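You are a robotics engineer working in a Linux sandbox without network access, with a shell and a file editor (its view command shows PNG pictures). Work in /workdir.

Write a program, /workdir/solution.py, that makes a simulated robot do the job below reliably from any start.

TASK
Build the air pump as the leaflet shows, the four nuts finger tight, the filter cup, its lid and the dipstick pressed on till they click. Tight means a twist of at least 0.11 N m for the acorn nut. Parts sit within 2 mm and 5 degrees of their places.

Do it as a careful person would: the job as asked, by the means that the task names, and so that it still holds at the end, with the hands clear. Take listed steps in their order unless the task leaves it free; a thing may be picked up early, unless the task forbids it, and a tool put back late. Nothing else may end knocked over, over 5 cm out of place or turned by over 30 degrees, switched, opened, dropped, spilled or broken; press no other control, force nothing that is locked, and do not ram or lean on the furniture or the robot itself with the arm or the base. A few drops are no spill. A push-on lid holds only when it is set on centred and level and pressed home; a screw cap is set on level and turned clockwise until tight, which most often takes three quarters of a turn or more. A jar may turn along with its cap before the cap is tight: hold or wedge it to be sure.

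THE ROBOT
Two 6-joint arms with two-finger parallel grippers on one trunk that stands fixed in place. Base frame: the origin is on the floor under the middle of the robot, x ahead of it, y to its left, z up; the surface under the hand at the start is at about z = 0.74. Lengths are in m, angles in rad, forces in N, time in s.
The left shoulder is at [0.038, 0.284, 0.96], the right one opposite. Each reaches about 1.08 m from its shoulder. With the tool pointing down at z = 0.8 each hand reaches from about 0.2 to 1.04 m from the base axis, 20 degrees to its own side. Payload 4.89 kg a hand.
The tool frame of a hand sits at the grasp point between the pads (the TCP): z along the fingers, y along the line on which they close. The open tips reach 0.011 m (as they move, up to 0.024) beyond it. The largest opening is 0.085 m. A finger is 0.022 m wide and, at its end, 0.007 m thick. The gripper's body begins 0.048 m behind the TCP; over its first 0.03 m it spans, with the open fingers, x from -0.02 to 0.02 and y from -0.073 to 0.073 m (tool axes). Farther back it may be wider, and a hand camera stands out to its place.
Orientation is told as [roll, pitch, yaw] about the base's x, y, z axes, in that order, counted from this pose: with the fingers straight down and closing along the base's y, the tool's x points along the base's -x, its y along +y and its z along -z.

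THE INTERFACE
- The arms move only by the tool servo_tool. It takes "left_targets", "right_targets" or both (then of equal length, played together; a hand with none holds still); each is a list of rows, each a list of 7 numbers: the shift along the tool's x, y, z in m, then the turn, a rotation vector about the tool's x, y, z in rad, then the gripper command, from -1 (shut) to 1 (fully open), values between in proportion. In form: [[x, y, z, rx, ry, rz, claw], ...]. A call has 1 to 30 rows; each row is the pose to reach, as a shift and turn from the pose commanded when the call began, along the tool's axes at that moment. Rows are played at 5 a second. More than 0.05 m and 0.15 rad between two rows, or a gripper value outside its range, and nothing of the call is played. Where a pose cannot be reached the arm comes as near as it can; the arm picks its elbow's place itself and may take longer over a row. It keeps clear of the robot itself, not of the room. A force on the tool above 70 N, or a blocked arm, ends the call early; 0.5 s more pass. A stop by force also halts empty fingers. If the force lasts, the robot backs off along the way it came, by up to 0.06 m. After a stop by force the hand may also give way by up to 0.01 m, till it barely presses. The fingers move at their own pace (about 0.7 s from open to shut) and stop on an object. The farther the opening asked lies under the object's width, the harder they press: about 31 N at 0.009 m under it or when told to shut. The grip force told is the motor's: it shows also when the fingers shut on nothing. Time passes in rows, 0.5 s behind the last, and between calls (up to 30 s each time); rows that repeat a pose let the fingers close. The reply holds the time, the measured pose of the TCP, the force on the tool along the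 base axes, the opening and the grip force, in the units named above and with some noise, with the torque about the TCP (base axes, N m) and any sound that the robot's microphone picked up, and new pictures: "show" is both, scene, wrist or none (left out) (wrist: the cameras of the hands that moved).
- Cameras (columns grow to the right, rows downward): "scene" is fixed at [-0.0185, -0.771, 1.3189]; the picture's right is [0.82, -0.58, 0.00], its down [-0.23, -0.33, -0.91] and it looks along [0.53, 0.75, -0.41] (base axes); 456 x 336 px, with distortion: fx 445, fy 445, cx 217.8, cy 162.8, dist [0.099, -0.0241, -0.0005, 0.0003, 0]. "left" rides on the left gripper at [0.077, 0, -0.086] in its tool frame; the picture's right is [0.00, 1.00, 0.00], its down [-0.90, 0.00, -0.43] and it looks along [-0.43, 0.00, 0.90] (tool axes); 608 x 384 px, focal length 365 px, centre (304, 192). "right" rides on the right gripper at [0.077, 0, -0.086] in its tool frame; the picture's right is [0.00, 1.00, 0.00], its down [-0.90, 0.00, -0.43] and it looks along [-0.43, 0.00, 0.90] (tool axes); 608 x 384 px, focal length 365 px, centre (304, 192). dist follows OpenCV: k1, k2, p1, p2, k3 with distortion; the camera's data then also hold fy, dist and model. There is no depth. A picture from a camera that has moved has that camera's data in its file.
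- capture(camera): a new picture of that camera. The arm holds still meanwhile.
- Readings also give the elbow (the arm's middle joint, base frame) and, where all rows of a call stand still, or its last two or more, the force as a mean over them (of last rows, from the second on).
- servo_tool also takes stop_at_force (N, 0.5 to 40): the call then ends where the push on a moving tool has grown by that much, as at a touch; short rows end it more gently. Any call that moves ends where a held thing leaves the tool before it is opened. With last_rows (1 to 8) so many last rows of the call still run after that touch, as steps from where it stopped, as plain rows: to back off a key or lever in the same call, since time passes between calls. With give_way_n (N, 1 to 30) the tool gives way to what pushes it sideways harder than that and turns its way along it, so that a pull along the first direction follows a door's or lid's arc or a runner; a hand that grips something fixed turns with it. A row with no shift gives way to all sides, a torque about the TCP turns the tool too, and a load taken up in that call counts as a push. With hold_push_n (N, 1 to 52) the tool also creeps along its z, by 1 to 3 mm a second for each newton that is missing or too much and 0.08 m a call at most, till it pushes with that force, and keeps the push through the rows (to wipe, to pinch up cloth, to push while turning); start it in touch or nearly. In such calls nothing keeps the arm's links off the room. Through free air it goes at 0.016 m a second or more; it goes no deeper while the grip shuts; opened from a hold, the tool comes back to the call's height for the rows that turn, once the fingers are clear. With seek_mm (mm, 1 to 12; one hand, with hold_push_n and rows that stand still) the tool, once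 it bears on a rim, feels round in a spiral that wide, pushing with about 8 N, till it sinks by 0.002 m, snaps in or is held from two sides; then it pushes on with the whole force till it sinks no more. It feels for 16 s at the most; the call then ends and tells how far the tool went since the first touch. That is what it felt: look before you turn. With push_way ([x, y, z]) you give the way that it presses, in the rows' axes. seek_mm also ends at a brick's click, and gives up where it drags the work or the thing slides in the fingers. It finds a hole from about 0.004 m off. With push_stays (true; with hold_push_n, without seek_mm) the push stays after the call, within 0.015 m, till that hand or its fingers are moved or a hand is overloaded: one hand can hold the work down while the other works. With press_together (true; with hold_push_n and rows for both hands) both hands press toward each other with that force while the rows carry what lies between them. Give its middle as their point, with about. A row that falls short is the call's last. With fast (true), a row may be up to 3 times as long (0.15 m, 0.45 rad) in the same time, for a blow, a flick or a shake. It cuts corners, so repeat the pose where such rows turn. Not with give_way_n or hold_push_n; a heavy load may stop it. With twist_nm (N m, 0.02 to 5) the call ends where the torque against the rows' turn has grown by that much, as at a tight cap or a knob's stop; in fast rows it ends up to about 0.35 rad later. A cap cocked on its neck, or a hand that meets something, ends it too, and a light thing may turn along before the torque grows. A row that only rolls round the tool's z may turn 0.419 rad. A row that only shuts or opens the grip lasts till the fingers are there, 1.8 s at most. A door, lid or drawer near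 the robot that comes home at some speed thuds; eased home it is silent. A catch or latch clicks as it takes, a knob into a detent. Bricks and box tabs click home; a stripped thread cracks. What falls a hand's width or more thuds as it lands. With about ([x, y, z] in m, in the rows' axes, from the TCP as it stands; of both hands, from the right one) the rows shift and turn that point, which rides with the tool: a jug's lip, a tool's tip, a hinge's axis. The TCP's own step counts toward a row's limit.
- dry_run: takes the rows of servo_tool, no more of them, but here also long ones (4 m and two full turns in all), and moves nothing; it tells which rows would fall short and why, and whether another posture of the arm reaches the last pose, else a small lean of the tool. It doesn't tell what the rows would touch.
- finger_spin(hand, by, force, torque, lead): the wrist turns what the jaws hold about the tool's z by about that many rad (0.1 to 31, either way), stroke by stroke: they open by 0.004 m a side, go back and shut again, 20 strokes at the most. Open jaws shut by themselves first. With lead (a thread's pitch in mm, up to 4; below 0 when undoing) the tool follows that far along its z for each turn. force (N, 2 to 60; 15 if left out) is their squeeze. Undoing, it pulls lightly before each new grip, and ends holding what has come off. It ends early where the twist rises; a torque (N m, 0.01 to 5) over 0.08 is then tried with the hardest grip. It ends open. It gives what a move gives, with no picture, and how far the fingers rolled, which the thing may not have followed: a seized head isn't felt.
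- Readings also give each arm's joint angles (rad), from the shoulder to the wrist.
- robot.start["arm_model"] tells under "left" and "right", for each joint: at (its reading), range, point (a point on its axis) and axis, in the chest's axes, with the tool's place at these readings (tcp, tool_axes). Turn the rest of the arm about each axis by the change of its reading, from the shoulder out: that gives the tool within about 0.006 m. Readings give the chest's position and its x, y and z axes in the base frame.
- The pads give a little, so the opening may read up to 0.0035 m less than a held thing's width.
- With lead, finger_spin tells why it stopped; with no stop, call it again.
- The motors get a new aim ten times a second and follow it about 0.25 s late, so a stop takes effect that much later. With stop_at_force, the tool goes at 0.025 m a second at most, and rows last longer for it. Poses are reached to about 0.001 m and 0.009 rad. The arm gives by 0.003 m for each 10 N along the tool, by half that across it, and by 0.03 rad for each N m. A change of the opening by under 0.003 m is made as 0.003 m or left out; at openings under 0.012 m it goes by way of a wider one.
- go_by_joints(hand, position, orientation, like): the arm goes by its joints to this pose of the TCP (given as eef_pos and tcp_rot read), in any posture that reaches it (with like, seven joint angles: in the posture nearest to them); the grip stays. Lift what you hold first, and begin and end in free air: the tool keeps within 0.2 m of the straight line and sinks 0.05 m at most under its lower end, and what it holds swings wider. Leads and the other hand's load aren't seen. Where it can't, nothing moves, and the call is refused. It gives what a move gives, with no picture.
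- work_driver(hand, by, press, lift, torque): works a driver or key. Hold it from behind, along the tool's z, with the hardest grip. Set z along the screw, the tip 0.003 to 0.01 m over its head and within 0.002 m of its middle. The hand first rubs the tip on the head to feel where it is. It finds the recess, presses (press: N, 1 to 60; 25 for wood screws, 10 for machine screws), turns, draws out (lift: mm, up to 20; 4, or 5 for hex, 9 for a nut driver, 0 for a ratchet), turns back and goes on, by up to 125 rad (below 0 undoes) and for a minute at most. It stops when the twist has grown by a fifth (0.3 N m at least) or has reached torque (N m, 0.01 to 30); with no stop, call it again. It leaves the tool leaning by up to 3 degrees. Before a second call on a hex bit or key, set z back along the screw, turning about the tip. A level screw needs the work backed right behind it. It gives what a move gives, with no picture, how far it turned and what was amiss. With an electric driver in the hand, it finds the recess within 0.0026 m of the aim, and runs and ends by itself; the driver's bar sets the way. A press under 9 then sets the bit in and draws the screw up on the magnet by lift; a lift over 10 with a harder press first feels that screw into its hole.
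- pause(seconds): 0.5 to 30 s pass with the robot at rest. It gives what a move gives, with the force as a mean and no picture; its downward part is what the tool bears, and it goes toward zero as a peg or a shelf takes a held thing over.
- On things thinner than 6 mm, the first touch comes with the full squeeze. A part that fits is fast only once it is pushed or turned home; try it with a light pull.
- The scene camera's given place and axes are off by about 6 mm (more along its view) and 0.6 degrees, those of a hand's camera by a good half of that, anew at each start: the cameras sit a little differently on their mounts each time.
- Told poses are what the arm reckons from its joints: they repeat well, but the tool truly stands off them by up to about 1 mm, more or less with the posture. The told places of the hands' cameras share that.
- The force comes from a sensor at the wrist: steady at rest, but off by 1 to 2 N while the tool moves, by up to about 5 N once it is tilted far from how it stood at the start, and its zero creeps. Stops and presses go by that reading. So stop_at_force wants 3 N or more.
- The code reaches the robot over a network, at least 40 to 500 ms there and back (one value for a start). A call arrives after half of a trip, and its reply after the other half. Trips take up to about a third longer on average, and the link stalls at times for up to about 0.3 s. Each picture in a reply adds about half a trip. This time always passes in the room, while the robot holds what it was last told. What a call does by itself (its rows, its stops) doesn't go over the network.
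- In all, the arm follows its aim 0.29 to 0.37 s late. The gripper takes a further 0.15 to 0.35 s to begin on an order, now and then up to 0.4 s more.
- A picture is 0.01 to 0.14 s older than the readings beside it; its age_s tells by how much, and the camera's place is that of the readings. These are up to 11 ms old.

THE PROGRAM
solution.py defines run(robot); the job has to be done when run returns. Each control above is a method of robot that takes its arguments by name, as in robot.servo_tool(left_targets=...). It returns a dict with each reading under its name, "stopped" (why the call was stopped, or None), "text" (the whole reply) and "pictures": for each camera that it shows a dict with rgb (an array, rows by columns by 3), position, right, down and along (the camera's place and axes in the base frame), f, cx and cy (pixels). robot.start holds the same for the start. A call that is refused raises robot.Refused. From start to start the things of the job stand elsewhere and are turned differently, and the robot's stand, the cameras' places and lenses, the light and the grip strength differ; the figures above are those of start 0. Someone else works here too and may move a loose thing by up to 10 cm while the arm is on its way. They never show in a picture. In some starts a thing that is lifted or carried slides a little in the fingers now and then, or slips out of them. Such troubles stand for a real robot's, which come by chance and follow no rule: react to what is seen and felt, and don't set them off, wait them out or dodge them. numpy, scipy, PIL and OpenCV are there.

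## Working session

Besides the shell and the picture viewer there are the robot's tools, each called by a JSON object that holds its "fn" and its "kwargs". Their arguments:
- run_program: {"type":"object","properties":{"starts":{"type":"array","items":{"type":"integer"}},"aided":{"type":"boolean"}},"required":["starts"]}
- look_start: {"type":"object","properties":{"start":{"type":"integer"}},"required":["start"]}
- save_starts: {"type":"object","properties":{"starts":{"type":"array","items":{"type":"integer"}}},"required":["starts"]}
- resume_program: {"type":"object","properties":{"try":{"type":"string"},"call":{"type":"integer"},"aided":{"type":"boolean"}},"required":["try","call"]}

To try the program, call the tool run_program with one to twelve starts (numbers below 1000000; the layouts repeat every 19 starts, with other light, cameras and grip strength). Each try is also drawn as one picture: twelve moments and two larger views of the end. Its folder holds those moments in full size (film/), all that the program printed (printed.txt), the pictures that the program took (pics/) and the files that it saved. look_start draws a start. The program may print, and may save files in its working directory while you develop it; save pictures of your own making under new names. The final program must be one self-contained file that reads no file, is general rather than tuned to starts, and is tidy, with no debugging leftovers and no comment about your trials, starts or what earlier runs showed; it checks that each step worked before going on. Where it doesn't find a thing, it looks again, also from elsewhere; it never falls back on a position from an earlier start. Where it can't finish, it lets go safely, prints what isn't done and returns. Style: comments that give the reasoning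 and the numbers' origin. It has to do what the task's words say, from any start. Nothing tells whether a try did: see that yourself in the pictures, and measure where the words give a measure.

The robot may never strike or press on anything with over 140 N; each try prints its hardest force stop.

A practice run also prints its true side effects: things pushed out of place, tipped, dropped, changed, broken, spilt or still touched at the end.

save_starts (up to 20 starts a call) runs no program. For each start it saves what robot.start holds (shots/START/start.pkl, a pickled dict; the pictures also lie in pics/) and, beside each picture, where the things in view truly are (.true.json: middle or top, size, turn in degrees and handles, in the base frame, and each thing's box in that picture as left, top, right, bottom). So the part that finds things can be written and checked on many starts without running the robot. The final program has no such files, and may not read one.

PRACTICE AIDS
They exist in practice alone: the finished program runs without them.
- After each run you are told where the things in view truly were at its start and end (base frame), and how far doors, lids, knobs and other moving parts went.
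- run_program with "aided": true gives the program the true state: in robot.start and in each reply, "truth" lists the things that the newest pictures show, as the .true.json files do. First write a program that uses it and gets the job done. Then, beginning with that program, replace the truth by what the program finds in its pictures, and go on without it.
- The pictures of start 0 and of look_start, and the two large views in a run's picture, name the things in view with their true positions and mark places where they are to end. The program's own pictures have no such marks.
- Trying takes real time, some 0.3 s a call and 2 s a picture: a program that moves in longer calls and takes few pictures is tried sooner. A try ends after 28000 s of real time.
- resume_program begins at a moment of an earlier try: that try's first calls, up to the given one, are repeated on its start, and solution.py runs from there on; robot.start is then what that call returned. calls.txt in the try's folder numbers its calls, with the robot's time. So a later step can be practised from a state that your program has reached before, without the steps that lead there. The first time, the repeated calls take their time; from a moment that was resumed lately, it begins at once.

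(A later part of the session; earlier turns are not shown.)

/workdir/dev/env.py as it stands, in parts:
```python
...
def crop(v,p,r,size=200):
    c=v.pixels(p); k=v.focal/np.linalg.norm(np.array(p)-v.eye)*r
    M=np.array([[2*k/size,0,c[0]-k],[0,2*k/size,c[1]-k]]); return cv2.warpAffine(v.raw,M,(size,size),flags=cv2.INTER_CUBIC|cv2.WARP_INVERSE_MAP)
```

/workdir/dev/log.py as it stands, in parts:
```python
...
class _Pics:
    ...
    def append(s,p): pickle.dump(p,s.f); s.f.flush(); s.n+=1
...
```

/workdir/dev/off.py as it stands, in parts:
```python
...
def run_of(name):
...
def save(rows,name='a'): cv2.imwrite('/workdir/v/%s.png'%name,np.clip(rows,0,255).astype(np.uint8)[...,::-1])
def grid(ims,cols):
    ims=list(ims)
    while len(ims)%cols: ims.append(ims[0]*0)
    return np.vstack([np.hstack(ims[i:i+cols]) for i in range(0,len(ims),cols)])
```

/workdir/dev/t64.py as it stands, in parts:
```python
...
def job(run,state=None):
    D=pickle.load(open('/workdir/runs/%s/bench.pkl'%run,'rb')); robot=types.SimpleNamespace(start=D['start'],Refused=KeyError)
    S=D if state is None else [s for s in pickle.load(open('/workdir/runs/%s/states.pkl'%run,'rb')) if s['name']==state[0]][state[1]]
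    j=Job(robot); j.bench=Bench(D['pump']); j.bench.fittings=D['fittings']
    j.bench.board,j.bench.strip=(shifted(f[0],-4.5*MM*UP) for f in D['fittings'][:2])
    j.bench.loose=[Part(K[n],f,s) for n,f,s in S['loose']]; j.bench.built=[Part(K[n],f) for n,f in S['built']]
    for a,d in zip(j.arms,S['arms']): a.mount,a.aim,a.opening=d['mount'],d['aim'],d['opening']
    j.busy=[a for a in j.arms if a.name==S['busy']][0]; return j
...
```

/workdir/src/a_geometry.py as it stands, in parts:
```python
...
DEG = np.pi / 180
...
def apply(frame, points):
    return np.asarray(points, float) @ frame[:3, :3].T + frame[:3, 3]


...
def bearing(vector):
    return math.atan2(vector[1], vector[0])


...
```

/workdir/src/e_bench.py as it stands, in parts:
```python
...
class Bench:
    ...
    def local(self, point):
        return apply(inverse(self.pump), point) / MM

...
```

{"fn": "run_program", "kwargs": {"starts": [304,305,306,309,311,314,316,317,319,320]}}

```text
start 304: the program ran to its end; ended at 1895 s after 617 calls; force stops 0; side effects: none; picture: runs/033_start304/film.png
truly, at the start (base frame, m): base gasket middle [0.583, 0.282, 0.762], turned -86.0 degrees; copper gasket middle [0.479, 0.388, 0.762], turned -87.0 degrees; head gasket middle [0.568, 0.389, 0.762], turned -83.0 degrees; valve plate middle [0.501, 0.28, 0.765], turned -90.0 degrees; finned cylinder middle [0.364, 0.103, 0.77], turned -92.0 degrees; intake valve middle [0.638, -0.217, 0.748], turned 170.0 degrees; outlet valve middle [0.432, 0.087, 0.748], turned 65.0 degrees; cylinder head middle [0.373, 0.382, 0.756], turned -108.0 degrees; stud washer middle [0.585, -0.065, 0.76], turned -90.0 degrees; stud washer middle [0.585, -0.115, 0.76], turned -90.0 degrees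; stud washer middle [0.585, -0.165, 0.76], turned -90.0 degrees; stud washer middle [0.585, -0.215, 0.76], turned -90.0 degrees; filter element middle [0.553, -0.35, 0.751], turned 110.0 degrees; acorn nut middle [0.46, 0.045, 0.747], turned -16.0 degrees; acorn nut middle [0.538, 0.183, 0.747], turned 19.0 degrees; acorn nut middle [0.623, -0.317, 0.747], turned -53.0 degrees
truly, at the end (base frame, m): base gasket middle [0.54, 0.08, 0.826], turned -90.0 degrees; copper gasket middle [0.54, 0.08, 0.887], turned -91.0 degrees; head gasket middle [0.54, 0.08, 0.897], turned -90.0 degrees; valve plate middle [0.54, 0.08, 0.892], turned -90.0 degrees; finned cylinder middle [0.54, 0.08, 0.856], turned -90.0 degrees; cylinder head middle [0.54, 0.072, 0.914], turned -90.0 degrees; stud washer middle [0.559, 0.048, 0.924], turned -90.0 degrees; stud washer middle [0.559, 0.11, 0.924], turned -78.0 degrees; stud washer middle [0.521, 0.049, 0.924], turned -78.0 degrees; stud washer middle [0.52, 0.111, 0.924], turned -72.0 degrees; filter element middle [0.54, 0.085, 0.944], turned 152.0 degrees; acorn nut middle [0.521, 0.111, 0.936], turned 160.0 degrees; acorn nut middle [0.521, 0.049, 0.936], turned -15.0 degrees; acorn nut middle [0.56, 0.049, 0.936], turned 158.0 degrees; acorn nut middle [0.56, 0.111, 0.936], turned 108.0 degrees; filter cup middle [0.54, 0.084, 0.933], turned -164.0 degrees
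Trying again: the right hand was stopped: stopped in row 15 (right hand): the held thing left the tool; the commanded pose is now the measured one.
The pump is built.

start 305: the program ran to its end; ended at 2057 s after 653 calls; force stops 0; side effects: none; picture: runs/033_start305/film.png
truly, at the start (base frame, m): base gasket middle [0.478, 0.183, 0.762], turned -87.0 degrees; copper gasket middle [0.39, 0.294, 0.762], turned -92.0 degrees; head gasket middle [0.48, 0.292, 0.762], turned -90.0 degrees; valve plate middle [0.392, 0.184, 0.765], turned -87.0 degrees; finned cylinder middle [0.297, 0.072, 0.77], turned 1.0 degrees; intake valve middle [0.492, -0.098, 0.748], turned -104.0 degrees; outlet valve middle [0.241, -0.195, 0.748], turned -63.0 degrees; cylinder head middle [0.38, 0.413, 0.756], turned -165.0 degrees; filter element middle [0.434, -0.247, 0.751], turned -166.0 degrees; acorn nut middle [0.533, -0.089, 0.747], turned 103.0 degrees; acorn nut middle [0.375, -0.125, 0.747], turned -16.0 degrees; acorn nut middle [0.444, -0.145, 0.747], turned -173.0 degrees; acorn nut middle [0.309, -0.086, 0.747], turned -22.0 degrees; filter cup middle [0.361, -0.217, 0.749], turned 40.0 degrees; filter lid middle [0.515, -0.423, 0.754], turned -32.0 degrees; oil dipstick middle [0.315, -0.436, 0.75], turned 21.0 degrees
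truly, at the end (base frame, m): base gasket middle [0.44, -0.02, 0.826], turned -90.0 degrees; copper gasket middle [0.44, -0.02, 0.887], turned -90.0 degrees; head gasket middle [0.44, -0.02, 0.897], turned 90.0 degrees; valve plate middle [0.44, -0.02, 0.892], turned -90.0 degrees; finned cylinder middle [0.44, -0.02, 0.856], turned -90.0 degrees; cylinder head middle [0.44, -0.028, 0.914], turned -90.0 degrees; acorn nut middle [0.42, -0.051, 0.936], turned -138.0 degrees; acorn nut middle [0.421, 0.011, 0.936], turned 156.0 degrees; acorn nut middle [0.459, -0.051, 0.936], turned 154.0 degrees; acorn nut middle [0.46, 0.011, 0.936], turned -136.0 degrees; filter cup middle [0.44, -0.016, 0.933], turned 101.0 degrees; filter lid middle [0.44, -0.016, 0.947], turned 73.0 degrees; oil dipstick middle [0.388, -0.02, 0.789], turned 179.0 degrees; rotor vane middle [0.36, -0.685, 0.762], turned 0.0 degrees; rotor vane middle [0.36, -0.721, 0.762], turned 0.0 degrees; end plate middle [0.48, -0.72, 0.747], turned -115.0 degrees
Trying again: the acorn nut does not get down to the bench.
The pump is built.

start 306: the program ran to its end; ended at 1808 s after 605 calls; force stops 0; side effects: none; picture: runs/033_start306/film.png
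truly, at the start (base frame, m): base gasket middle [0.536, 0.235, 0.762], turned -89.0 degrees; copper gasket middle [0.45, 0.344, 0.762], turned -86.0 degrees; head gasket middle [0.529, 0.342, 0.762], turned -90.0 degrees; valve plate middle [0.439, 0.233, 0.765], turned -85.0 degrees; finned cylinder middle [0.391, -0.105, 0.77], turned 91.0 degrees; intake valve middle [0.558, -0.056, 0.748], turned -170.0 degrees; outlet valve middle [0.408, 0.052, 0.748], turned -69.0 degrees; stud washer middle [0.535, -0.115, 0.76], turned -90.0 degrees; stud washer middle [0.535, -0.165, 0.76], turned -90.0 degrees; stud washer middle [0.535, -0.215, 0.76], turned -90.0 degrees; stud washer middle [0.535, -0.265, 0.76], turned -90.0 degrees; filter element middle [0.39, -0.199, 0.751], turned 46.0 degrees; acorn nut middle [0.439, 0.112, 0.747], turned -48.0 degrees; acorn nut middle [0.327, 0.1, 0.747], turned -31.0 degrees; acorn nut middle [0.356, 0.032, 0.747], turned 13.0 degrees; acorn nut middle [0.514, -0.382, 0.747], turned -118.0 degrees
truly, at the end (base frame, m): base gasket middle [0.49, 0.03, 0.826], turned -90.0 degrees; copper gasket middle [0.49, 0.03, 0.887], turned -90.0 degrees; head gasket middle [0.49, 0.03, 0.897], turned -90.0 degrees; valve plate middle [0.49, 0.03, 0.892], turned -90.0 degrees; finned cylinder middle [0.49, 0.03, 0.856], turned 90.0 degrees; cylinder head middle [0.49, 0.022, 0.914], turned -90.0 degrees; stud washer middle [0.47, -0.001, 0.924], turned -84.0 degrees; acorn nut middle [0.471, 0.061, 0.936], turned 96.0 degrees; acorn nut middle [0.51, -0.001, 0.936], turned 34.0 degrees; acorn nut middle [0.471, -0.001, 0.936], turned -137.0 degrees; filter cup middle [0.49, 0.034, 0.933], turned -76.0 degrees; filter lid middle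 [0.49, 0.034, 0.947], turned 74.0 degrees; oil dipstick middle [0.438, 0.03, 0.789], turned 173.0 degrees; rotor vane middle [0.41, -0.671, 0.762], turned 0.0 degrees; rotor vane middle [0.41, -0.635, 0.762], turned 0.0 degrees; cylinder liner middle [0.53, -0.785, 0.758], turned -50.0 degrees
Trying again: the acorn nut is not where it was.
Trying again: the left hand was stopped: stopped in row 2 (left hand): the held thing left the tool; the commanded pose is now the measured one.
Trying again: the right hand has no free way.
The pump is built.

start 309: the program ran to its end; ended at 1924 s after 655 calls; force stops 0; side effects: none; picture: runs/033_start309/film.png
truly, at the start (base frame, m): base gasket middle [0.533, 0.271, 0.762], turned -90.0 degrees; copper gasket middle [0.439, 0.396, 0.762], turned -90.0 degrees; head gasket middle [0.537, 0.392, 0.762], turned -92.0 degrees; valve plate middle [0.437, 0.282, 0.765], turned -87.0 degrees; finned cylinder middle [0.306, 0.163, 0.77], turned -171.0 degrees; intake valve middle [0.583, -0.113, 0.748], turned -121.0 degrees; outlet valve middle [0.367, -0.215, 0.748], turned 93.0 degrees; cylinder head middle [0.335, 0.385, 0.756], turned -55.0 degrees; stud washer middle [0.535, -0.065, 0.76], turned -90.0 degrees; stud washer middle [0.535, -0.115, 0.76], turned -90.0 degrees; stud washer middle [0.535, -0.165, 0.76], turned -90.0 degrees; stud washer middle [0.535, -0.215, 0.76], turned -90.0 degrees; filter element middle [0.469, -0.196, 0.751], turned -33.0 degrees; acorn nut middle [0.442, 0.173, 0.747], turned -168.0 degrees; acorn nut middle [0.616, 0.169, 0.747], turned -136.0 degrees; acorn nut middle [0.372, -0.15, 0.747], turned 108.0 degrees
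truly, at the end (base frame, m): valve plate middle [0.491, 0.08, 0.892], turned -90.0 degrees; finned cylinder middle [0.49, 0.08, 0.856], turned -90.0 degrees; cylinder head middle [0.49, 0.071, 0.914], turned -90.0 degrees; acorn nut middle [0.471, 0.111, 0.936], turned -22.0 degrees; acorn nut middle [0.51, 0.049, 0.936], turned -25.0 degrees; acorn nut middle [0.471, 0.049, 0.936], turned 164.0 degrees; filter cup middle [0.49, 0.084, 0.933], turned 114.0 degrees; filter lid middle [0.49, 0.084, 0.947], turned 19.0 degrees; oil dipstick middle [0.438, 0.08, 0.789], turned -147.0 degrees; rotor vane middle [0.41, -0.621, 0.762], turned 0.0 degrees; rotor vane middle [0.41, -0.585, 0.762], turned 0.0 degrees; cylinder liner middle [0.53, -0.735, 0.758], turned -50.0 degrees; end plate middle [0.53, -0.62, 0.747], turned -115.0 degrees
Trying again: the fingers did not close on the acorn nut.
Trying again: the acorn nut is not where it was.
Trying again: the right hand was stopped: stopped in row 5 (right hand): the held thing left the tool; the commanded pose is now the measured one.
Trying again: the dipstick is not where it was.
Trying again: the dipstick lies otherwise than it seemed.
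The pump is built.

start 311: the program ran to its end; ended at 2013 s after 586 calls; force stops 0; side effects: none; picture: runs/033_start311/film.png
truly, at the start (base frame, m): base gasket middle [0.723, 0.223, 0.762], turned -94.0 degrees; copper gasket middle [0.637, 0.338, 0.762], turned -90.0 degrees; head gasket middle [0.73, 0.342, 0.762], turned -90.0 degrees; valve plate middle [0.635, 0.227, 0.765], turned -90.0 degrees; finned cylinder middle [0.555, 0.095, 0.77], turned 44.0 degrees; intake valve middle [0.608, -0.026, 0.748], turned -143.0 degrees; outlet valve middle [0.504, -0.209, 0.748], turned -20.0 degrees; cylinder head middle [0.516, 0.324, 0.756], turned 84.0 degrees; stud washer middle [0.735, -0.115, 0.76], turned -90.0 degrees; stud washer middle [0.735, -0.165, 0.76], turned -90.0 degrees; stud washer middle [0.735, -0.215, 0.76], turned -90.0 degrees; stud washer middle [0.735, -0.265, 0.76], turned -90.0 degrees; filter element middle [0.792, -0.025, 0.751], turned 26.0 degrees; acorn nut middle [0.695, -0.34, 0.747], turned -56.0 degrees; acorn nut middle [0.689, -0.147, 0.747], turned -50.0 degrees; acorn nut middle [0.775, -0.153, 0.747], turned 159.0 degrees
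truly, at the end (base frame, m): base gasket middle [0.69, 0.029, 0.826], turned -90.0 degrees; copper gasket middle [0.69, 0.03, 0.887], turned -90.0 degrees; head gasket middle [0.69, 0.03, 0.897], turned -90.0 degrees; valve plate middle [0.69, 0.029, 0.892], turned -90.0 degrees; finned cylinder middle [0.69, 0.03, 0.856], turned 90.0 degrees; cylinder head middle [0.691, 0.021, 0.914], turned -90.0 degrees; stud washer middle [0.671, -0.001, 0.924], turned -87.0 degrees; stud washer middle [0.71, 0.061, 0.924], turned -87.0 degrees; stud washer middle [0.67, 0.061, 0.924], turned -60.0 degrees; stud washer middle [0.709, -0.002, 0.924], turned -78.0 degrees; acorn nut middle [0.671, 0.061, 0.936], turned 39.0 degrees; acorn nut middle [0.71, 0.061, 0.936], turned 165.0 degrees; acorn nut middle [0.709, -0.001, 0.936], turned 36.0 degrees; acorn nut middle [0.67, -0.001, 0.936], turned 43.0 degrees; filter cup middle [0.691, 0.034, 0.933], turned 82.0 degrees; filter lid middle [0.691, 0.034, 0.947], turned -155.0 degrees
Trying again: the right hand was stopped: stopped in row 9 (right hand): the held thing left the tool; the commanded pose is now the measured one.
The pump is built.

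start 314: the program ran to its end; ended at 1823 s after 575 calls; force stops 0; side effects: none; picture: runs/033_start314/film.png
truly, at the start (base frame, m): base gasket middle [0.585, 0.329, 0.762], turned -84.0 degrees; copper gasket middle [0.489, 0.445, 0.762], turned -92.0 degrees; head gasket middle [0.579, 0.442, 0.762], turned -90.0 degrees; valve plate middle [0.483, 0.327, 0.765], turned -85.0 degrees; finned cylinder middle [0.407, 0.2, 0.77], turned -99.0 degrees; outlet valve middle [0.627, -0.144, 0.748], turned -176.0 degrees; cylinder head middle [0.399, 0.564, 0.756], turned 162.0 degrees; stud washer middle [0.585, -0.015, 0.76], turned -90.0 degrees; stud washer middle [0.585, -0.065, 0.76], turned -90.0 degrees; stud washer middle [0.585, -0.115, 0.76], turned -90.0 degrees; stud washer middle [0.585, -0.165, 0.76], turned -90.0 degrees; filter element middle [0.503, -0.117, 0.751], turned 179.0 degrees; acorn nut middle [0.642, 0.09, 0.747], turned -36.0 degrees; acorn nut middle [0.353, -0.215, 0.747], turned -135.0 degrees; acorn nut middle [0.481, -0.062, 0.747], turned 1.0 degrees; acorn nut middle [0.436, -0.301, 0.747], turned 162.0 degrees
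truly, at the end (base frame, m): copper gasket middle [0.54, 0.13, 0.887], turned -90.0 degrees; valve plate middle [0.54, 0.13, 0.892], turned -90.0 degrees; finned cylinder middle [0.54, 0.13, 0.856], turned -90.0 degrees; cylinder head middle [0.54, 0.122, 0.914], turned -90.0 degrees; stud washer middle [0.521, 0.099, 0.924], turned -87.0 degrees; stud washer middle [0.52, 0.161, 0.924], turned -57.0 degrees; acorn nut middle [0.521, 0.161, 0.936], turned -22.0 degrees; acorn nut middle [0.521, 0.099, 0.936], turned 165.0 degrees; acorn nut middle [0.56, 0.099, 0.936], turned 155.0 degrees; filter cup middle [0.54, 0.134, 0.933], turned 27.0 degrees; filter lid middle [0.54, 0.134, 0.947], turned -5.0 degrees; oil dipstick middle [0.488, 0.13, 0.789], turned -166.0 degrees; rotor vane middle [0.46, -0.571, 0.762], turned 0.0 degrees; rotor vane middle [0.46, -0.535, 0.762], turned 0.0 degrees; cylinder liner middle [0.58, -0.685, 0.758], turned -50.0 degrees
The pump is built.

start 316: the program ran to its end; ended at 1918 s after 563 calls; force stops 0; side effects: none; picture: runs/033_start316/film.png
truly, at the start (base frame, m): base gasket middle [0.83, 0.427, 0.762], turned -90.0 degrees; copper gasket middle [0.735, 0.542, 0.762], turned -90.0 degrees; head gasket middle [0.836, 0.535, 0.762], turned -94.0 degrees; valve plate middle [0.746, 0.437, 0.765], turned -76.0 degrees; finned cylinder middle [0.683, 0.189, 0.77], turned -97.0 degrees; intake valve middle [0.669, 0.098, 0.748], turned 58.0 degrees; outlet valve middle [0.782, 0.347, 0.748], turned -71.0 degrees; cylinder head middle [0.668, 0.655, 0.756], turned 36.0 degrees; stud washer middle [0.835, 0.085, 0.76], turned -90.0 degrees; stud washer middle [0.835, 0.035, 0.76],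 turned -90.0 degrees; stud washer middle [0.835, -0.015, 0.76], turned -90.0 degrees; stud washer middle [0.835, -0.065, 0.76], turned -90.0 degrees; filter element middle [0.886, 0.19, 0.751], turned -45.0 degrees; acorn nut middle [0.882, 0.302, 0.747], turned 114.0 degrees; acorn nut middle [0.638, 0.323, 0.747], turned 81.0 degrees; acorn nut middle [0.618, 0.147, 0.747], turned -117.0 degrees
truly, at the end (base frame, m): base gasket middle [0.79, 0.23, 0.826], turned -89.0 degrees; copper gasket middle [0.79, 0.23, 0.887], turned -90.0 degrees; head gasket middle [0.79, 0.23, 0.897], turned -90.0 degrees; valve plate middle [0.79, 0.23, 0.892], turned -90.0 degrees; finned cylinder middle [0.79, 0.23, 0.856], turned -90.0 degrees; cylinder head middle [0.79, 0.222, 0.914], turned -90.0 degrees; filter element middle [0.886, 0.19, 0.751], turned -45.0 degrees; acorn nut middle [0.77, 0.261, 0.936], turned 95.0 degrees; acorn nut middle [0.77, 0.199, 0.936], turned -17.0 degrees; acorn nut middle [0.809, 0.199, 0.936], turned -26.0 degrees; filter cup middle [0.79, 0.234, 0.933], turned 45.0 degrees; filter lid middle [0.664, -0.151, 0.754], turned 105.0 degrees; oil dipstick middle [0.65, 0.253, 0.75], turned 176.0 degrees
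Stopped: there is no way to grip the filter element where it lies.
Not fitted: filter element, filter lid, dipstick.

start 317: the program ran to its end; ended at 1686 s after 567 calls; force stops 0; side effects: none; picture: runs/033_start317/film.png
truly, at the start (base frame, m): base gasket middle [0.63, 0.177, 0.762], turned -90.0 degrees; copper gasket middle [0.535, 0.292, 0.762], turned -90.0 degrees; head gasket middle [0.636, 0.291, 0.762], turned -89.0 degrees; valve plate middle [0.545, 0.175, 0.765], turned -85.0 degrees; finned cylinder middle [0.458, 0.008, 0.77], turned -107.0 degrees; intake valve middle [0.487, -0.12, 0.748], turned -68.0 degrees; outlet valve middle [0.452, -0.365, 0.748], turned -27.0 degrees; cylinder head middle [0.453, 0.229, 0.756], turned -87.0 degrees; stud washer middle [0.635, -0.165, 0.76], turned -90.0 degrees; stud washer middle [0.635, -0.215, 0.76], turned -90.0 degrees; stud washer middle [0.635, -0.265, 0.76], turned -90.0 degrees; stud washer middle [0.635, -0.315, 0.76], turned -90.0 degrees; filter element middle [0.55, -0.3, 0.751], turned 131.0 degrees; acorn nut middle [0.472, 0.131, 0.747], turned -55.0 degrees; acorn nut middle [0.569, -0.19, 0.747], turned 78.0 degrees; acorn nut middle [0.399, -0.121, 0.747], turned -119.0 degrees
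truly, at the end (base frame, m): base gasket middle [0.59, -0.02, 0.826], turned -89.0 degrees; copper gasket middle [0.59, -0.02, 0.887], turned 90.0 degrees; valve plate middle [0.59, -0.02, 0.892], turned -90.0 degrees; finned cylinder middle [0.59, -0.02, 0.856], turned -90.0 degrees; cylinder head middle [0.59, -0.028, 0.914], turned -90.0 degrees; stud washer middle [0.61, 0.01, 0.924], turned -76.0 degrees; stud washer middle [0.61, -0.051, 0.924], turned -101.0 degrees; stud washer middle [0.57, 0.01, 0.924], turned -60.0 degrees; stud washer middle [0.571, -0.051, 0.924], turned -57.0 degrees; filter element middle [0.59, -0.016, 0.944], turned 101.0 degrees; acorn nut middle [0.57, -0.051, 0.936], turned 166.0 degrees; acorn nut middle [0.571, 0.011, 0.936], turned 158.0 degrees; acorn nut middle [0.609, -0.051, 0.936], turned 156.0 degrees; acorn nut middle [0.61, 0.011, 0.936], turned 166.0 degrees; filter cup middle [0.59, -0.016, 0.933], turned 72.0 degrees; filter lid middle [0.59, -0.016, 0.947], turned -69.0 degrees
The pump is built.

start 319: the program ran to its end; ended at 2253 s after 796 calls; force stops 0; side effects: none; picture: runs/033_start319/film.png
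truly, at the start (base frame, m): base gasket middle [0.534, 0.22, 0.762], turned -94.0 degrees; copper gasket middle [0.435, 0.342, 0.762], turned -90.0 degrees; head gasket middle [0.519, 0.345, 0.762], turned -84.0 degrees; valve plate middle [0.442, 0.228, 0.765], turned -73.0 degrees; finned cylinder middle [0.314, 0.216, 0.77], turned -93.0 degrees; intake valve middle [0.57, -0.187, 0.748], turned -81.0 degrees; outlet valve middle [0.459, 0.152, 0.748], turned -45.0 degrees; cylinder head middle [0.338, 0.377, 0.756], turned -125.0 degrees; stud washer middle [0.535, -0.115, 0.76], turned -90.0 degrees; stud washer middle [0.535, -0.165, 0.76], turned -90.0 degrees; stud washer middle [0.535, -0.215, 0.76], turned -90.0 degrees; stud washer middle [0.535, -0.265, 0.76], turned -90.0 degrees; filter element middle [0.53, -0.409, 0.751], turned -104.0 degrees; acorn nut middle [0.414, -0.059, 0.747], turned -86.0 degrees; acorn nut middle [0.428, -0.168, 0.747], turned -176.0 degrees; acorn nut middle [0.532, 0.112, 0.747], turned -96.0 degrees
truly, at the end (base frame, m): base gasket middle [0.49, 0.03, 0.826], turned -90.0 degrees; copper gasket middle [0.49, 0.03, 0.887], turned -91.0 degrees; head gasket middle [0.491, 0.03, 0.897], turned -90.0 degrees; valve plate middle [0.49, 0.03, 0.892], turned -90.0 degrees; finned cylinder middle [0.49, 0.03, 0.856], turned -90.0 degrees; cylinder head middle [0.491, 0.021, 0.914], turned -90.0 degrees; acorn nut middle [0.471, 0.061, 0.936], turned 157.0 degrees; acorn nut middle [0.51, -0.001, 0.936], turned -146.0 degrees; acorn nut middle [0.47, -0.001, 0.936], turned 104.0 degrees; filter cup middle [0.491, 0.034, 0.933], turned -61.0 degrees; filter lid middle [0.491, 0.034, 0.947], turned -90.0 degrees;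 oil dipstick middle [0.438, 0.03, 0.789], turned 179.0 degrees; rotor vane middle [0.41, -0.671, 0.762], turned 0.0 degrees; rotor vane middle [0.41, -0.635, 0.762], turned 0.0 degrees; cylinder liner middle [0.53, -0.785, 0.758], turned -50.0 degrees; end plate middle [0.53, -0.67, 0.747], turned -115.0 degrees
Trying again: a finger met something over the intake valve.
Trying again: a finger met something over the intake valve.
Trying again: a finger met something over the intake valve.
Trying again: a finger met something over the intake valve.
Trying again: a finger met something over the intake valve.
Trying again: the washer does not go onto its seat.
Trying again: the left hand was stopped: stopped in row 1 (left hand): the held thing left the tool; the commanded pose is now the measured one.
Trying again: the right hand was stopped: stopped in row 1 (right hand): the held thing left the tool; the commanded pose is now the measured one.
Trying again: the right hand was stopped: stopped in row 10 (right hand): the held thing left the tool; the commanded pose is now the measured one.
Trying again: the filter cup is not where it was.
Trying again: the filter element is not where it was.
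The pump is built.

start 320: the program ran to its end; ended at 1962 s after 672 calls; force stops 0; side effects: none; picture: runs/033_start320/film.png
truly, at the start (base frame, m): base gasket middle [0.529, 0.228, 0.762], turned -95.0 degrees; copper gasket middle [0.44, 0.343, 0.762], turned -106.0 degrees; head gasket middle [0.532, 0.347, 0.762], turned -85.0 degrees; valve plate middle [0.453, 0.226, 0.764], turned -91.0 degrees; finned cylinder middle [0.381, 0.113, 0.77], turned -33.0 degrees; intake valve middle [0.579, -0.085, 0.748], turned 63.0 degrees; outlet valve middle [0.591, -0.179, 0.748], turned 53.0 degrees; cylinder head middle [0.333, 0.379, 0.756], turned 119.0 degrees; stud washer middle [0.535, -0.115, 0.76], turned -90.0 degrees; stud washer middle [0.535, -0.165, 0.76], turned -90.0 degrees; stud washer middle [0.535, -0.215, 0.76], turned -90.0 degrees; stud washer middle [0.535, -0.265, 0.76], turned -90.0 degrees; filter element middle [0.43, -0.059, 0.751], turned 82.0 degrees; acorn nut middle [0.547, -0.368, 0.747], turned 73.0 degrees; acorn nut middle [0.296, -0.254, 0.747], turned -156.0 degrees; acorn nut middle [0.341, -0.074, 0.747], turned 52.0 degrees
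truly, at the end (base frame, m): base gasket middle [0.49, 0.029, 0.826], turned -90.0 degrees; copper gasket middle [0.49, 0.03, 0.887], turned -90.0 degrees; head gasket middle [0.49, 0.029, 0.897], turned -90.0 degrees; valve plate middle [0.49, 0.029, 0.892], turned -90.0 degrees; finned cylinder middle [0.49, 0.03, 0.856], turned -90.0 degrees; cylinder head middle [0.49, 0.021, 0.914], turned -90.0 degrees; stud washer middle [0.51, 0.061, 0.924], turned -79.0 degrees; stud washer middle [0.471, 0.061, 0.924], turned -120.0 degrees; stud washer middle [0.47, -0.001, 0.924], turned -90.0 degrees; filter element middle [0.491, 0.034, 0.944], turned 98.0 degrees; acorn nut middle [0.471, 0.061, 0.936], turned 159.0 degrees; acorn nut middle [0.51, -0.001, 0.936], turned -144.0 degrees; acorn nut middle [0.471, -0.001, 0.936], turned -132.0 degrees; acorn nut middle [0.51, 0.061, 0.936], turned 164.0 degrees; filter cup middle [0.49, 0.034, 0.933], turned 37.0 degrees; filter lid middle [0.49, 0.034, 0.947], turned -78.0 degrees
Trying again: the acorn nut has slipped out of the fingers.
Trying again: the right hand was stopped: stopped in row 8 (right hand): the held thing left the tool; the commanded pose is now the measured one.
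Trying again: the right hand has no free way.
The pump is built.
```

```bash
cd /workdir; grep -A14 "===== filter element" runs/033_start316/log.txt | cut -c1-200; grep -B7 -A3 "finger met" runs/033_start319/log.txt | cut -c1-190 | head -75; grep -h "LEAN" runs/033_*/log.txt | cut -c1-250 | head
```

```text
 1795.0 ===== filter element calls 539
 1795.0 choose NONE [ 96.  -39.7   0. ] yaw0 tilt0.0 [6.7s]
 1807.0 update #107 [ 95.8 -40.    0. ] yaw0 tilt0.0 score 0.74 truth - 
 1807.0 choose NONE [ 95.8 -40.    0. ] yaw0 tilt0.0 [5.9s]
 1807.0 choose NONE [85.1 39.1 10. ] yaw-177 tilt90.0 [2.4s]
 1807.0 choose left rough straight=False cost 15.7 open 10 pick [85.3 53.8 23.7] side-90 lean54 place [-138.8   69.7   23.7] side-93 lean54 [9.2s]
 1832.9 update #108 [84.8 38.9  9.9] yaw-177 tilt90.0 score 0.15 truth - 
 1834.4 settle left [0.3 0.1 0.3] 
 1835.9 feel False by 8.5 -> [85.2 53.1 23.8] F[-1.9  0.4 -0.4] 
 1839.2 feel False by 12.0 -> [85.9 41.3 23.9] F[-1.6  0.5 -0.2] 
 1840.8 grip ask -5.7 gap 4.1 force 25 
 1854.8 settle left [ 0.5 -0.4  0.3] 
 1857.0 feel True by 20.0 -> [-137.2   57.2   23.1] F[-1.4 -0.2  0.1] 
 1858.7 grip ask 11.1 gap 10.9 force 0 
 1859.8 put_down [-139.9   55.    10. ] yaw-180 tilt90.0 
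```

```bash
cd /workdir/dev; cat > ends.py <<'E'
"""last pictures of lid and dipstick of each run"""
from off import *
ims=[]
for d in sorted(glob.glob('/workdir/runs/%s_*/'%sys.argv[1])):
    n=d.split('/')[-2]; b,P,V=run_of(n)
    for name,r in (('filter lid',.06),('dipstick',.04)):
        k=[i for i,p in enumerate(P) if p['tag']=='seen_on' and p['seat'][0]==name]
        im=np.zeros((200,200,3),np.uint8)
        if k: v=V[k[-1]]; im=np.ascontiguousarray(crop(v,apply(v.p['seat'][1],(0,0,.01 if name!='dipstick' else .05)),r))
        cv2.putText(im,n[-3:],(3,14),0,.5,(255,255,0),1); ims.append(im)
save(grid(ims,6))
E
python3 ends.py 033; cd ..; for r in runs/033_*; do echo $r $(grep -c "heard=snap" $r/log.txt) snaps, $(grep -c "screw_on True" $r/log.txt) tight, $(grep -c "heard=thud" $r/log.txt) thuds, $(grep "^ *[0-9.]* end" $r/log.txt); done
```

```text
runs/033_start304 3 snaps, 4 tight, 0 thuds, 1894.8 end, cpu 110 calls 617 pics 121
runs/033_start305 3 snaps, 4 tight, 0 thuds, 2057.2 end, cpu 138 calls 653 pics 131
runs/033_start306 3 snaps, 4 tight, 0 thuds, 1808.3 end, cpu 107 calls 605 pics 121
runs/033_start309 3 snaps, 4 tight, 0 thuds, 1923.7 end, cpu 108 calls 655 pics 135
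runs/033_start311 3 snaps, 4 tight, 1 thuds, 2012.7 end, cpu 102 calls 586 pics 118
runs/033_start314 3 snaps, 4 tight, 0 thuds, 1822.7 end, cpu 114 calls 575 pics 112
runs/033_start316 1 snaps, 4 tight, 0 thuds, 1917.4 end, cpu 168 calls 563 pics 111
runs/033_start317 3 snaps, 4 tight, 0 thuds, 1686.0 end, cpu 90 calls 567 pics 112
runs/033_start319 3 snaps, 4 tight, 1 thuds, 2253.1 end, cpu 142 calls 796 pics 159
runs/033_start320 3 snaps, 4 tight, 0 thuds, 1962.2 end, cpu 115 calls 672 pics 129
```

View /workdir/v/a.png

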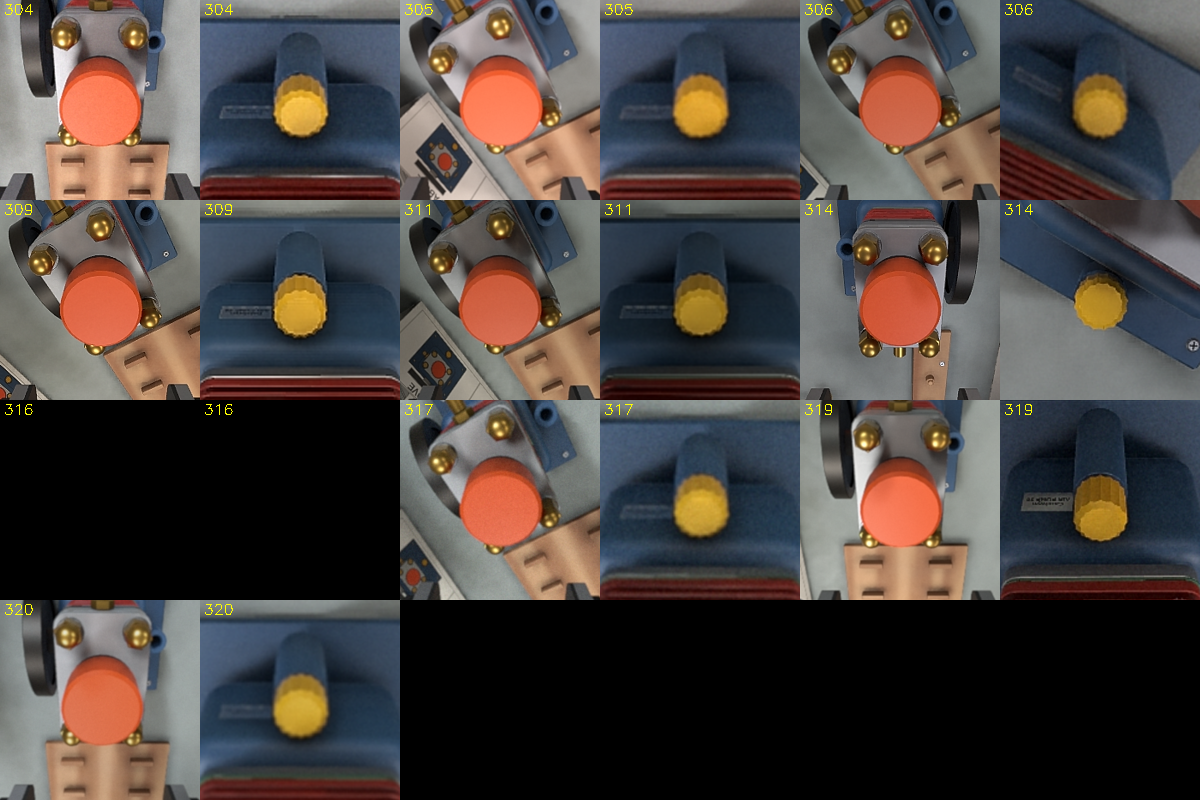

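```bash
cd /workdir; grep -A30 "===== filter element" runs/033_start316/log.txt | tail -16 | cut -c1-200; echo; sed -n '/===== intake/,/===== outlet/p' runs/033_start319/log.txt | cut -c1-180 | grep -v "grip ask\|ease\|recover" | head -48
```

```text
 1832.9 update #108 [84.8 38.9  9.9] yaw-177 tilt90.0 score 0.15 truth - 
 1834.4 settle left [0.3 0.1 0.3] 
 1835.9 feel False by 8.5 -> [85.2 53.1 23.8] F[-1.9  0.4 -0.4] 
 1839.2 feel False by 12.0 -> [85.9 41.3 23.9] F[-1.6  0.5 -0.2] 
 1840.8 grip ask -5.7 gap 4.1 force 25 
 1854.8 settle left [ 0.5 -0.4  0.3] 
 1857.0 feel True by 20.0 -> [-137.2   57.2   23.1] F[-1.4 -0.2  0.1] 
 1858.7 grip ask 11.1 gap 10.9 force 0 
 1859.8 put_down [-139.9   55.    10. ] yaw-180 tilt90.0 
 1859.8 choose NONE [ 95.8 -40.    0. ] yaw0 tilt0.0 [11.6s]
 1878.4 update #110 [ 95.9 -39.9   0. ] yaw0 tilt0.0 score 0.92 truth - 
 1878.4 choose NONE [ 95.9 -39.9   0. ] yaw0 tilt0.0 [12.7s]
 1878.4 choose NONE [ 95.9 -39.9   0. ] yaw0 tilt0.0 [11.0s]
 1878.4 choose NONE [ 95.9 -39.9   0. ] yaw0 tilt0.0 [13.2s]
 1878.4   ! install Failed there is no way to grip the filter element where it lies
 1917.4 end, cpu 168 calls 563 pics 111

  283.9 ===== intake valve calls 117
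  283.9 choose right  straight=True cost 3.3 open 29 pick [  78.8 -216.3   28.6] side180 lean9 place [  0.2  11.7 181.6] side-90 lean9 
  300.9 update #33 [  80.3 -216.5    0. ] yaw0 tilt0.0 score 0.78 truth - 
  300.9 choose right  straight=True cost 2.2 open 29 pick [  80.3 -216.5   30.4] side180 lean0 place [  0.2  12.2 182.4] side180 lean0 
  307.4 update #34 [  79.7 -216.2   -0.3] yaw0 tilt0.0 score 0.77 truth - 
  309.5 settle left [ 0.1 -0.4  0.6] 
  311.3 feel True by 12.7 -> [  79.6 -215.7   32.7] F[ 0.3 -0.2  1.3] 
  315.4 choose right  straight=True cost 3.6 open 29 pick [  73.2 -216.2   29.1] side-0 lean18 place [  0.2   5.7 182.4] side90 lean18 [1.0s]
  320.8 update #35 [  80.  -216.3    0. ] yaw0 tilt0.0 score 0.75 truth - 
  320.8 choose right  straight=True cost 3.5 open 29 pick [  73.5 -216.3   29.4] side-0 lean18 place [  0.2   5.7 182.4] side90 lean18 
  329.2 update #36 [  80.5 -216.2   -0.1] yaw0 tilt0.0 score 0.75 truth - 
  333.7 settle left [ 0.4 -0.3  0.2] 
  335.3 feel True by 13.2 -> [  72.  -216.3   34.6] F[1.3 0.1 0.2] 
  339.2 choose right  straight=True cost 4.6 open 29 pick [  80.5 -216.2   30.4] side180 lean0 place [  0.2  12.2 182.4] side180 lean0 
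  343.6 update #37 [  80.2 -216.3    0. ] yaw0 tilt0.0 score 0.79 truth - 
  343.6 choose right  straight=True cost 4.6 open 29 pick [  80.2 -216.3   30.4] side180 lean0 place [  0.2  12.2 182.4] side180 lean0 
  352.8 update #38 [  79.6 -216.3   -0.3] yaw0 tilt0.0 score 0.77 truth - 
  357.0 settle left [-0.2 -0.7  0.9] 
  358.8 feel True by 12.7 -> [  80.2 -215.5   32.7] F[ 0.3 -0.2  1.4] 
  362.4 choose right  straight=True cost 6.0 open 29 pick [  73.1 -216.3   29.1] side-0 lean18 place [  0.2   5.7 182.4] side90 lean18 [1.1s]
  367.8 update #39 [  80.  -216.3    0. ] yaw0 tilt0.0 score 0.77 truth - 
  367.8 choose right  straight=True cost 5.9 open 29 pick [  73.5 -216.4   29.4] side-0 lean18 place [  0.2   5.7 182.4] side90 lean18 [1.2s]
  376.6 update #40 [  80.3 -216.2   -0. ] yaw0 tilt0.0 score 0.75 truth - 
  377.8 settle left [-0.2 -0.3 -0.6] 
  379.4 feel True by 13.2 -> [  71.9 -216.2   34.8] F[ 0.8 -0.1 -0.1] 
  383.3 choose right  straight=True cost 7.0 open 29 pick [  80.3 -216.2   30.4] side180 lean0 place [  0.2  12.2 182.4] side180 lean0 
  388.1 update #41 [  80.4 -216.4    0. ] yaw0 tilt0.0 score 0.77 truth - 
  388.1 choose right  straight=True cost 7.0 open 29 pick [  80.4 -216.4   30.4] side180 lean0 place [  0.2  12.2 182.4] side180 lean0 
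  397.0 update #42 [  79.4 -216.1   -0.4] yaw0 tilt0.0 score 0.75 truth - 
  399.2 settle left [-0.1  0.3  0.1] 
  400.9 feel True by 12.7 -> [  79.5 -216.4   32.7] F[0.3 0.2 1.3] 
  404.8 choose left  straight=True cost 6.3 open 23 pick [  80.8 -215.7   32. ] side-165 lean9 place [  0.6  10.8 184.4] side105 lean9 
  425.2 update #43 [  80.8 -216.4    0. ] yaw0 tilt0.0 score 0.79 truth - 
  425.2 choose left  straight=True cost 4.7 open 29 pick [  82.1 -216.    32.4] side-165 lean9 place [  0.6  10.8 184.4] side105 lean9 [1.5s]
  433.1 update #44 [  80.  -216.9   -0.6] yaw0 tilt0.0 score 0.77 truth - 
  435.3 settle left [ 0.2 -0.  -0.2] 
  436.7 feel False by 11.5 -> [  81.3 -216.8   33.7] F[-0.7  0.2  3.9] 
  445.9 bring at [  1.6  12.5 202.5] side-165 lean9 [1.1s]
  447.2 in_fingers #45 moved(tool) [-0.1  0.  -0. ] rot [ 0.  -0.8 -0. ] support 0.61 (was 0.56) truth - 
  448.4 settle left [ 0.  -0.5  0.1] 
  450.2 feel True by 18.4 -> [  1.6  12.5 189.2] F[-0.4 -0.5 -0.2] 
  451.4 feel False by 5.3 -> [  1.7  12.3 185. ] F[-0.4 -0.3  0.7] 
  451.4 lower True lacking -0.4 goal over seat 0.0 
  458.1 seen_on #46 off [-0.   0.2  0.3] tilt 0.6 seat:truth - 
  458.1 ===== outlet valve calls 200
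```

```bash
cd /workdir; for r in 030_start221 030_start240 030_start259 029_start202; do [ -d runs/$r ] && (echo $r; sed -n '/===== filter element/,/===== filter lid/p' runs/$r/log.txt | grep "choose" | cut -c1-170 | head -8); done; ls -d runs/030*; cd dev; cat > t84.py <<'E'
from off import *
import t64
for run in sys.argv[1:]:
    j=t64.job(run); b=j.bench
    print(run,[ (b.local(f[0][:3,3]).round(),round(bearing(f[0][:3,0])/DEG,1)) for f in b.fittings[-7:-4]])
E
python3 t84.py 033_start316 029_start202; grep -n "def block" -A12 ../src/a_geometry.py; grep -n "^class Solids" -A50 ../src/a_geometry.py
```

```text
030_start221
030_start240
030_start259
029_start202
 1760.2 choose left rough straight=False cost 10.6 open 46 pick [ 98.6 -48.8  34.2] side-50 lean22 place [ -55.8 -147.6   34.2] side40 lean22 [6.3s]
 1771.8 choose left rough straight=False cost 10.7 open 46 pick [ 98.7 -46.7  35.1] side-40 lean15 place [ -57.5 -147.4   35.1] side50 lean15 [6.6s]
 1822.4 choose left  straight=True cost 0.1 open 42 pick [ -65.  -150.    34.7] side165 lean0 place [ -0.1   3.4 227.2] side-180 lean0 
 1826.4 choose left  straight=True cost 0.1 open 42 pick [ -65.5 -150.    34.7] side165 lean0 place [ -0.1   3.4 227.2] side-180 lean0 
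runs/030_start211
runs/030_start212
runs/030_start213
runs/030_start214
runs/030_start215
runs/030_start221
runs/030_start240
runs/030_start259
033_start316 [(array([279., 226.,  75.]), 0.5), (array([ 238., -215.,    2.]), 0.1), (array([ 257., -215.,  135.]), 0.1)]
029_start202 [(array([280., 236.,  75.]), 0.4), (array([ 239., -215.,    2.]), 0.0), (array([ 258., -215.,  135.]), 0.0)]
142:def block(frame, x, y, z, rounding=0.0):
143-    """A solid given by its ranges in mm along the axes of `frame`."""
144-    low, high = np.array([x, y, z], float).T * MM
145-    return frame @ pose((low + high) / 2), (high - low) / 2, rounding * MM
146-
147-
148-def post(frame, x, y, radius, z):
149-    return block(frame, (x - radius, x + radius), (y - radius, y + radius), z, radius)
150-
151-
152-def box_balls(x, y, z, spacing, radius):
153-    """Balls over the surface of a box that is given by its ranges; everything in mm."""
154-    ticks = [np.linspace(low, high, int(np.ceil((high - low) / spacing)) + 1) for low, high in (x, y, z)]
97:class Solids:
98-    """Boxes with rounded upright edges (a full rounding makes a cylinder) to keep clear of.
99-
100-    With `slack` they count as that much smaller all round.
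101-    """
102-
103-    def __init__(self, items, slack=0.0):
104-        self.slack = slack
105-        self.into = np.array([inverse(frame) for frame, _, _ in items])
106-        self.middle = np.array([frame[:3, 3] for frame, _, _ in items])
107-        self.half = np.array([half for _, half, _ in items], float)
108-        self.rounding = np.array([rounding for _, _, rounding in items], float)
109-
110-    def distances(self, points, which=slice(None)):
111-        """Signed distances, solids by points."""
112-        into, half, rounding = self.into[which], self.half[which], self.rounding[which, None]
113-        local = np.abs(points @ into[:, :3, :3].transpose(0, 2, 1) + into[:, None, :3, 3])
114-        x, y, z = (local - half[:, None]).transpose(2, 0, 1)
115-        x, y = x + rounding, y + rounding
116-        side = np.hypot(np.maximum(x, 0), np.maximum(y, 0)) + np.minimum(np.maximum(x, y), 0) - rounding
117-        return np.hypot(np.maximum(side, 0), np.maximum(z, 0)) + np.minimum(np.maximum(side, z), 0) + self.slack
118-
119-    def clearance(self, balls):
120-        """The least gap to a set of balls (x, y, z, radius), or to each of a stack of sets; 3 cm at most."""
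121-        flat = balls.reshape(-1, 4)
122-        low, high = flat[:, :3].min(0), flat[:, :3].max(0)
123-        extent = math.dist(low, high) / 2 + flat[:, 3].max()
124-        near = np.flatnonzero(self.distances((low + high)[None] / 2)[:, 0] < extent + 0.03)
125-        gaps = (self.distances(flat[:, :3], near) - flat[:, 3]).min(0, initial=0.03)
126-        return gaps.reshape(balls.shape[:-1]).min(-1)
127-
128-    def tops(self, spot, reach):
129-        """The heights of the level tops that come within `reach` of a spot, seen from above."""
130-        heights = self.middle[:, 2] + self.half[:, 2]
131-        near = np.diag(self.distances(np.c_[np.tile(spot[:2], (len(heights), 1)), heights])) < reach
132-        return heights[near & (self.into[:, 2, 2] > 0.999)]
133-
134-    def hide(self, eye, points):
135-        """Which of the points lie behind a solid; the last 6 mm before a point are not tested."""
136-        points = np.atleast_2d(points)
137-        ends = points + 6 * MM * unit(eye - points)
138-        samples = ends[:, None] + (eye - ends)[:, None] * np.linspace(0, 1, 40)[:, None] ** 1.5
139-        return (self.distances(samples.reshape(-1, 3)).min(0).reshape(len(points), -1) < 0).any(1)
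140-
141-
142-def block(frame, x, y, z, rounding=0.0):
143-    """A solid given by its ranges in mm along the axes of `frame`."""
144-    low, high = np.array([x, y, z], float).T * MM
145-    return frame @ pose((low + high) / 2), (high - low) / 2, rounding * MM
146-
147-
```

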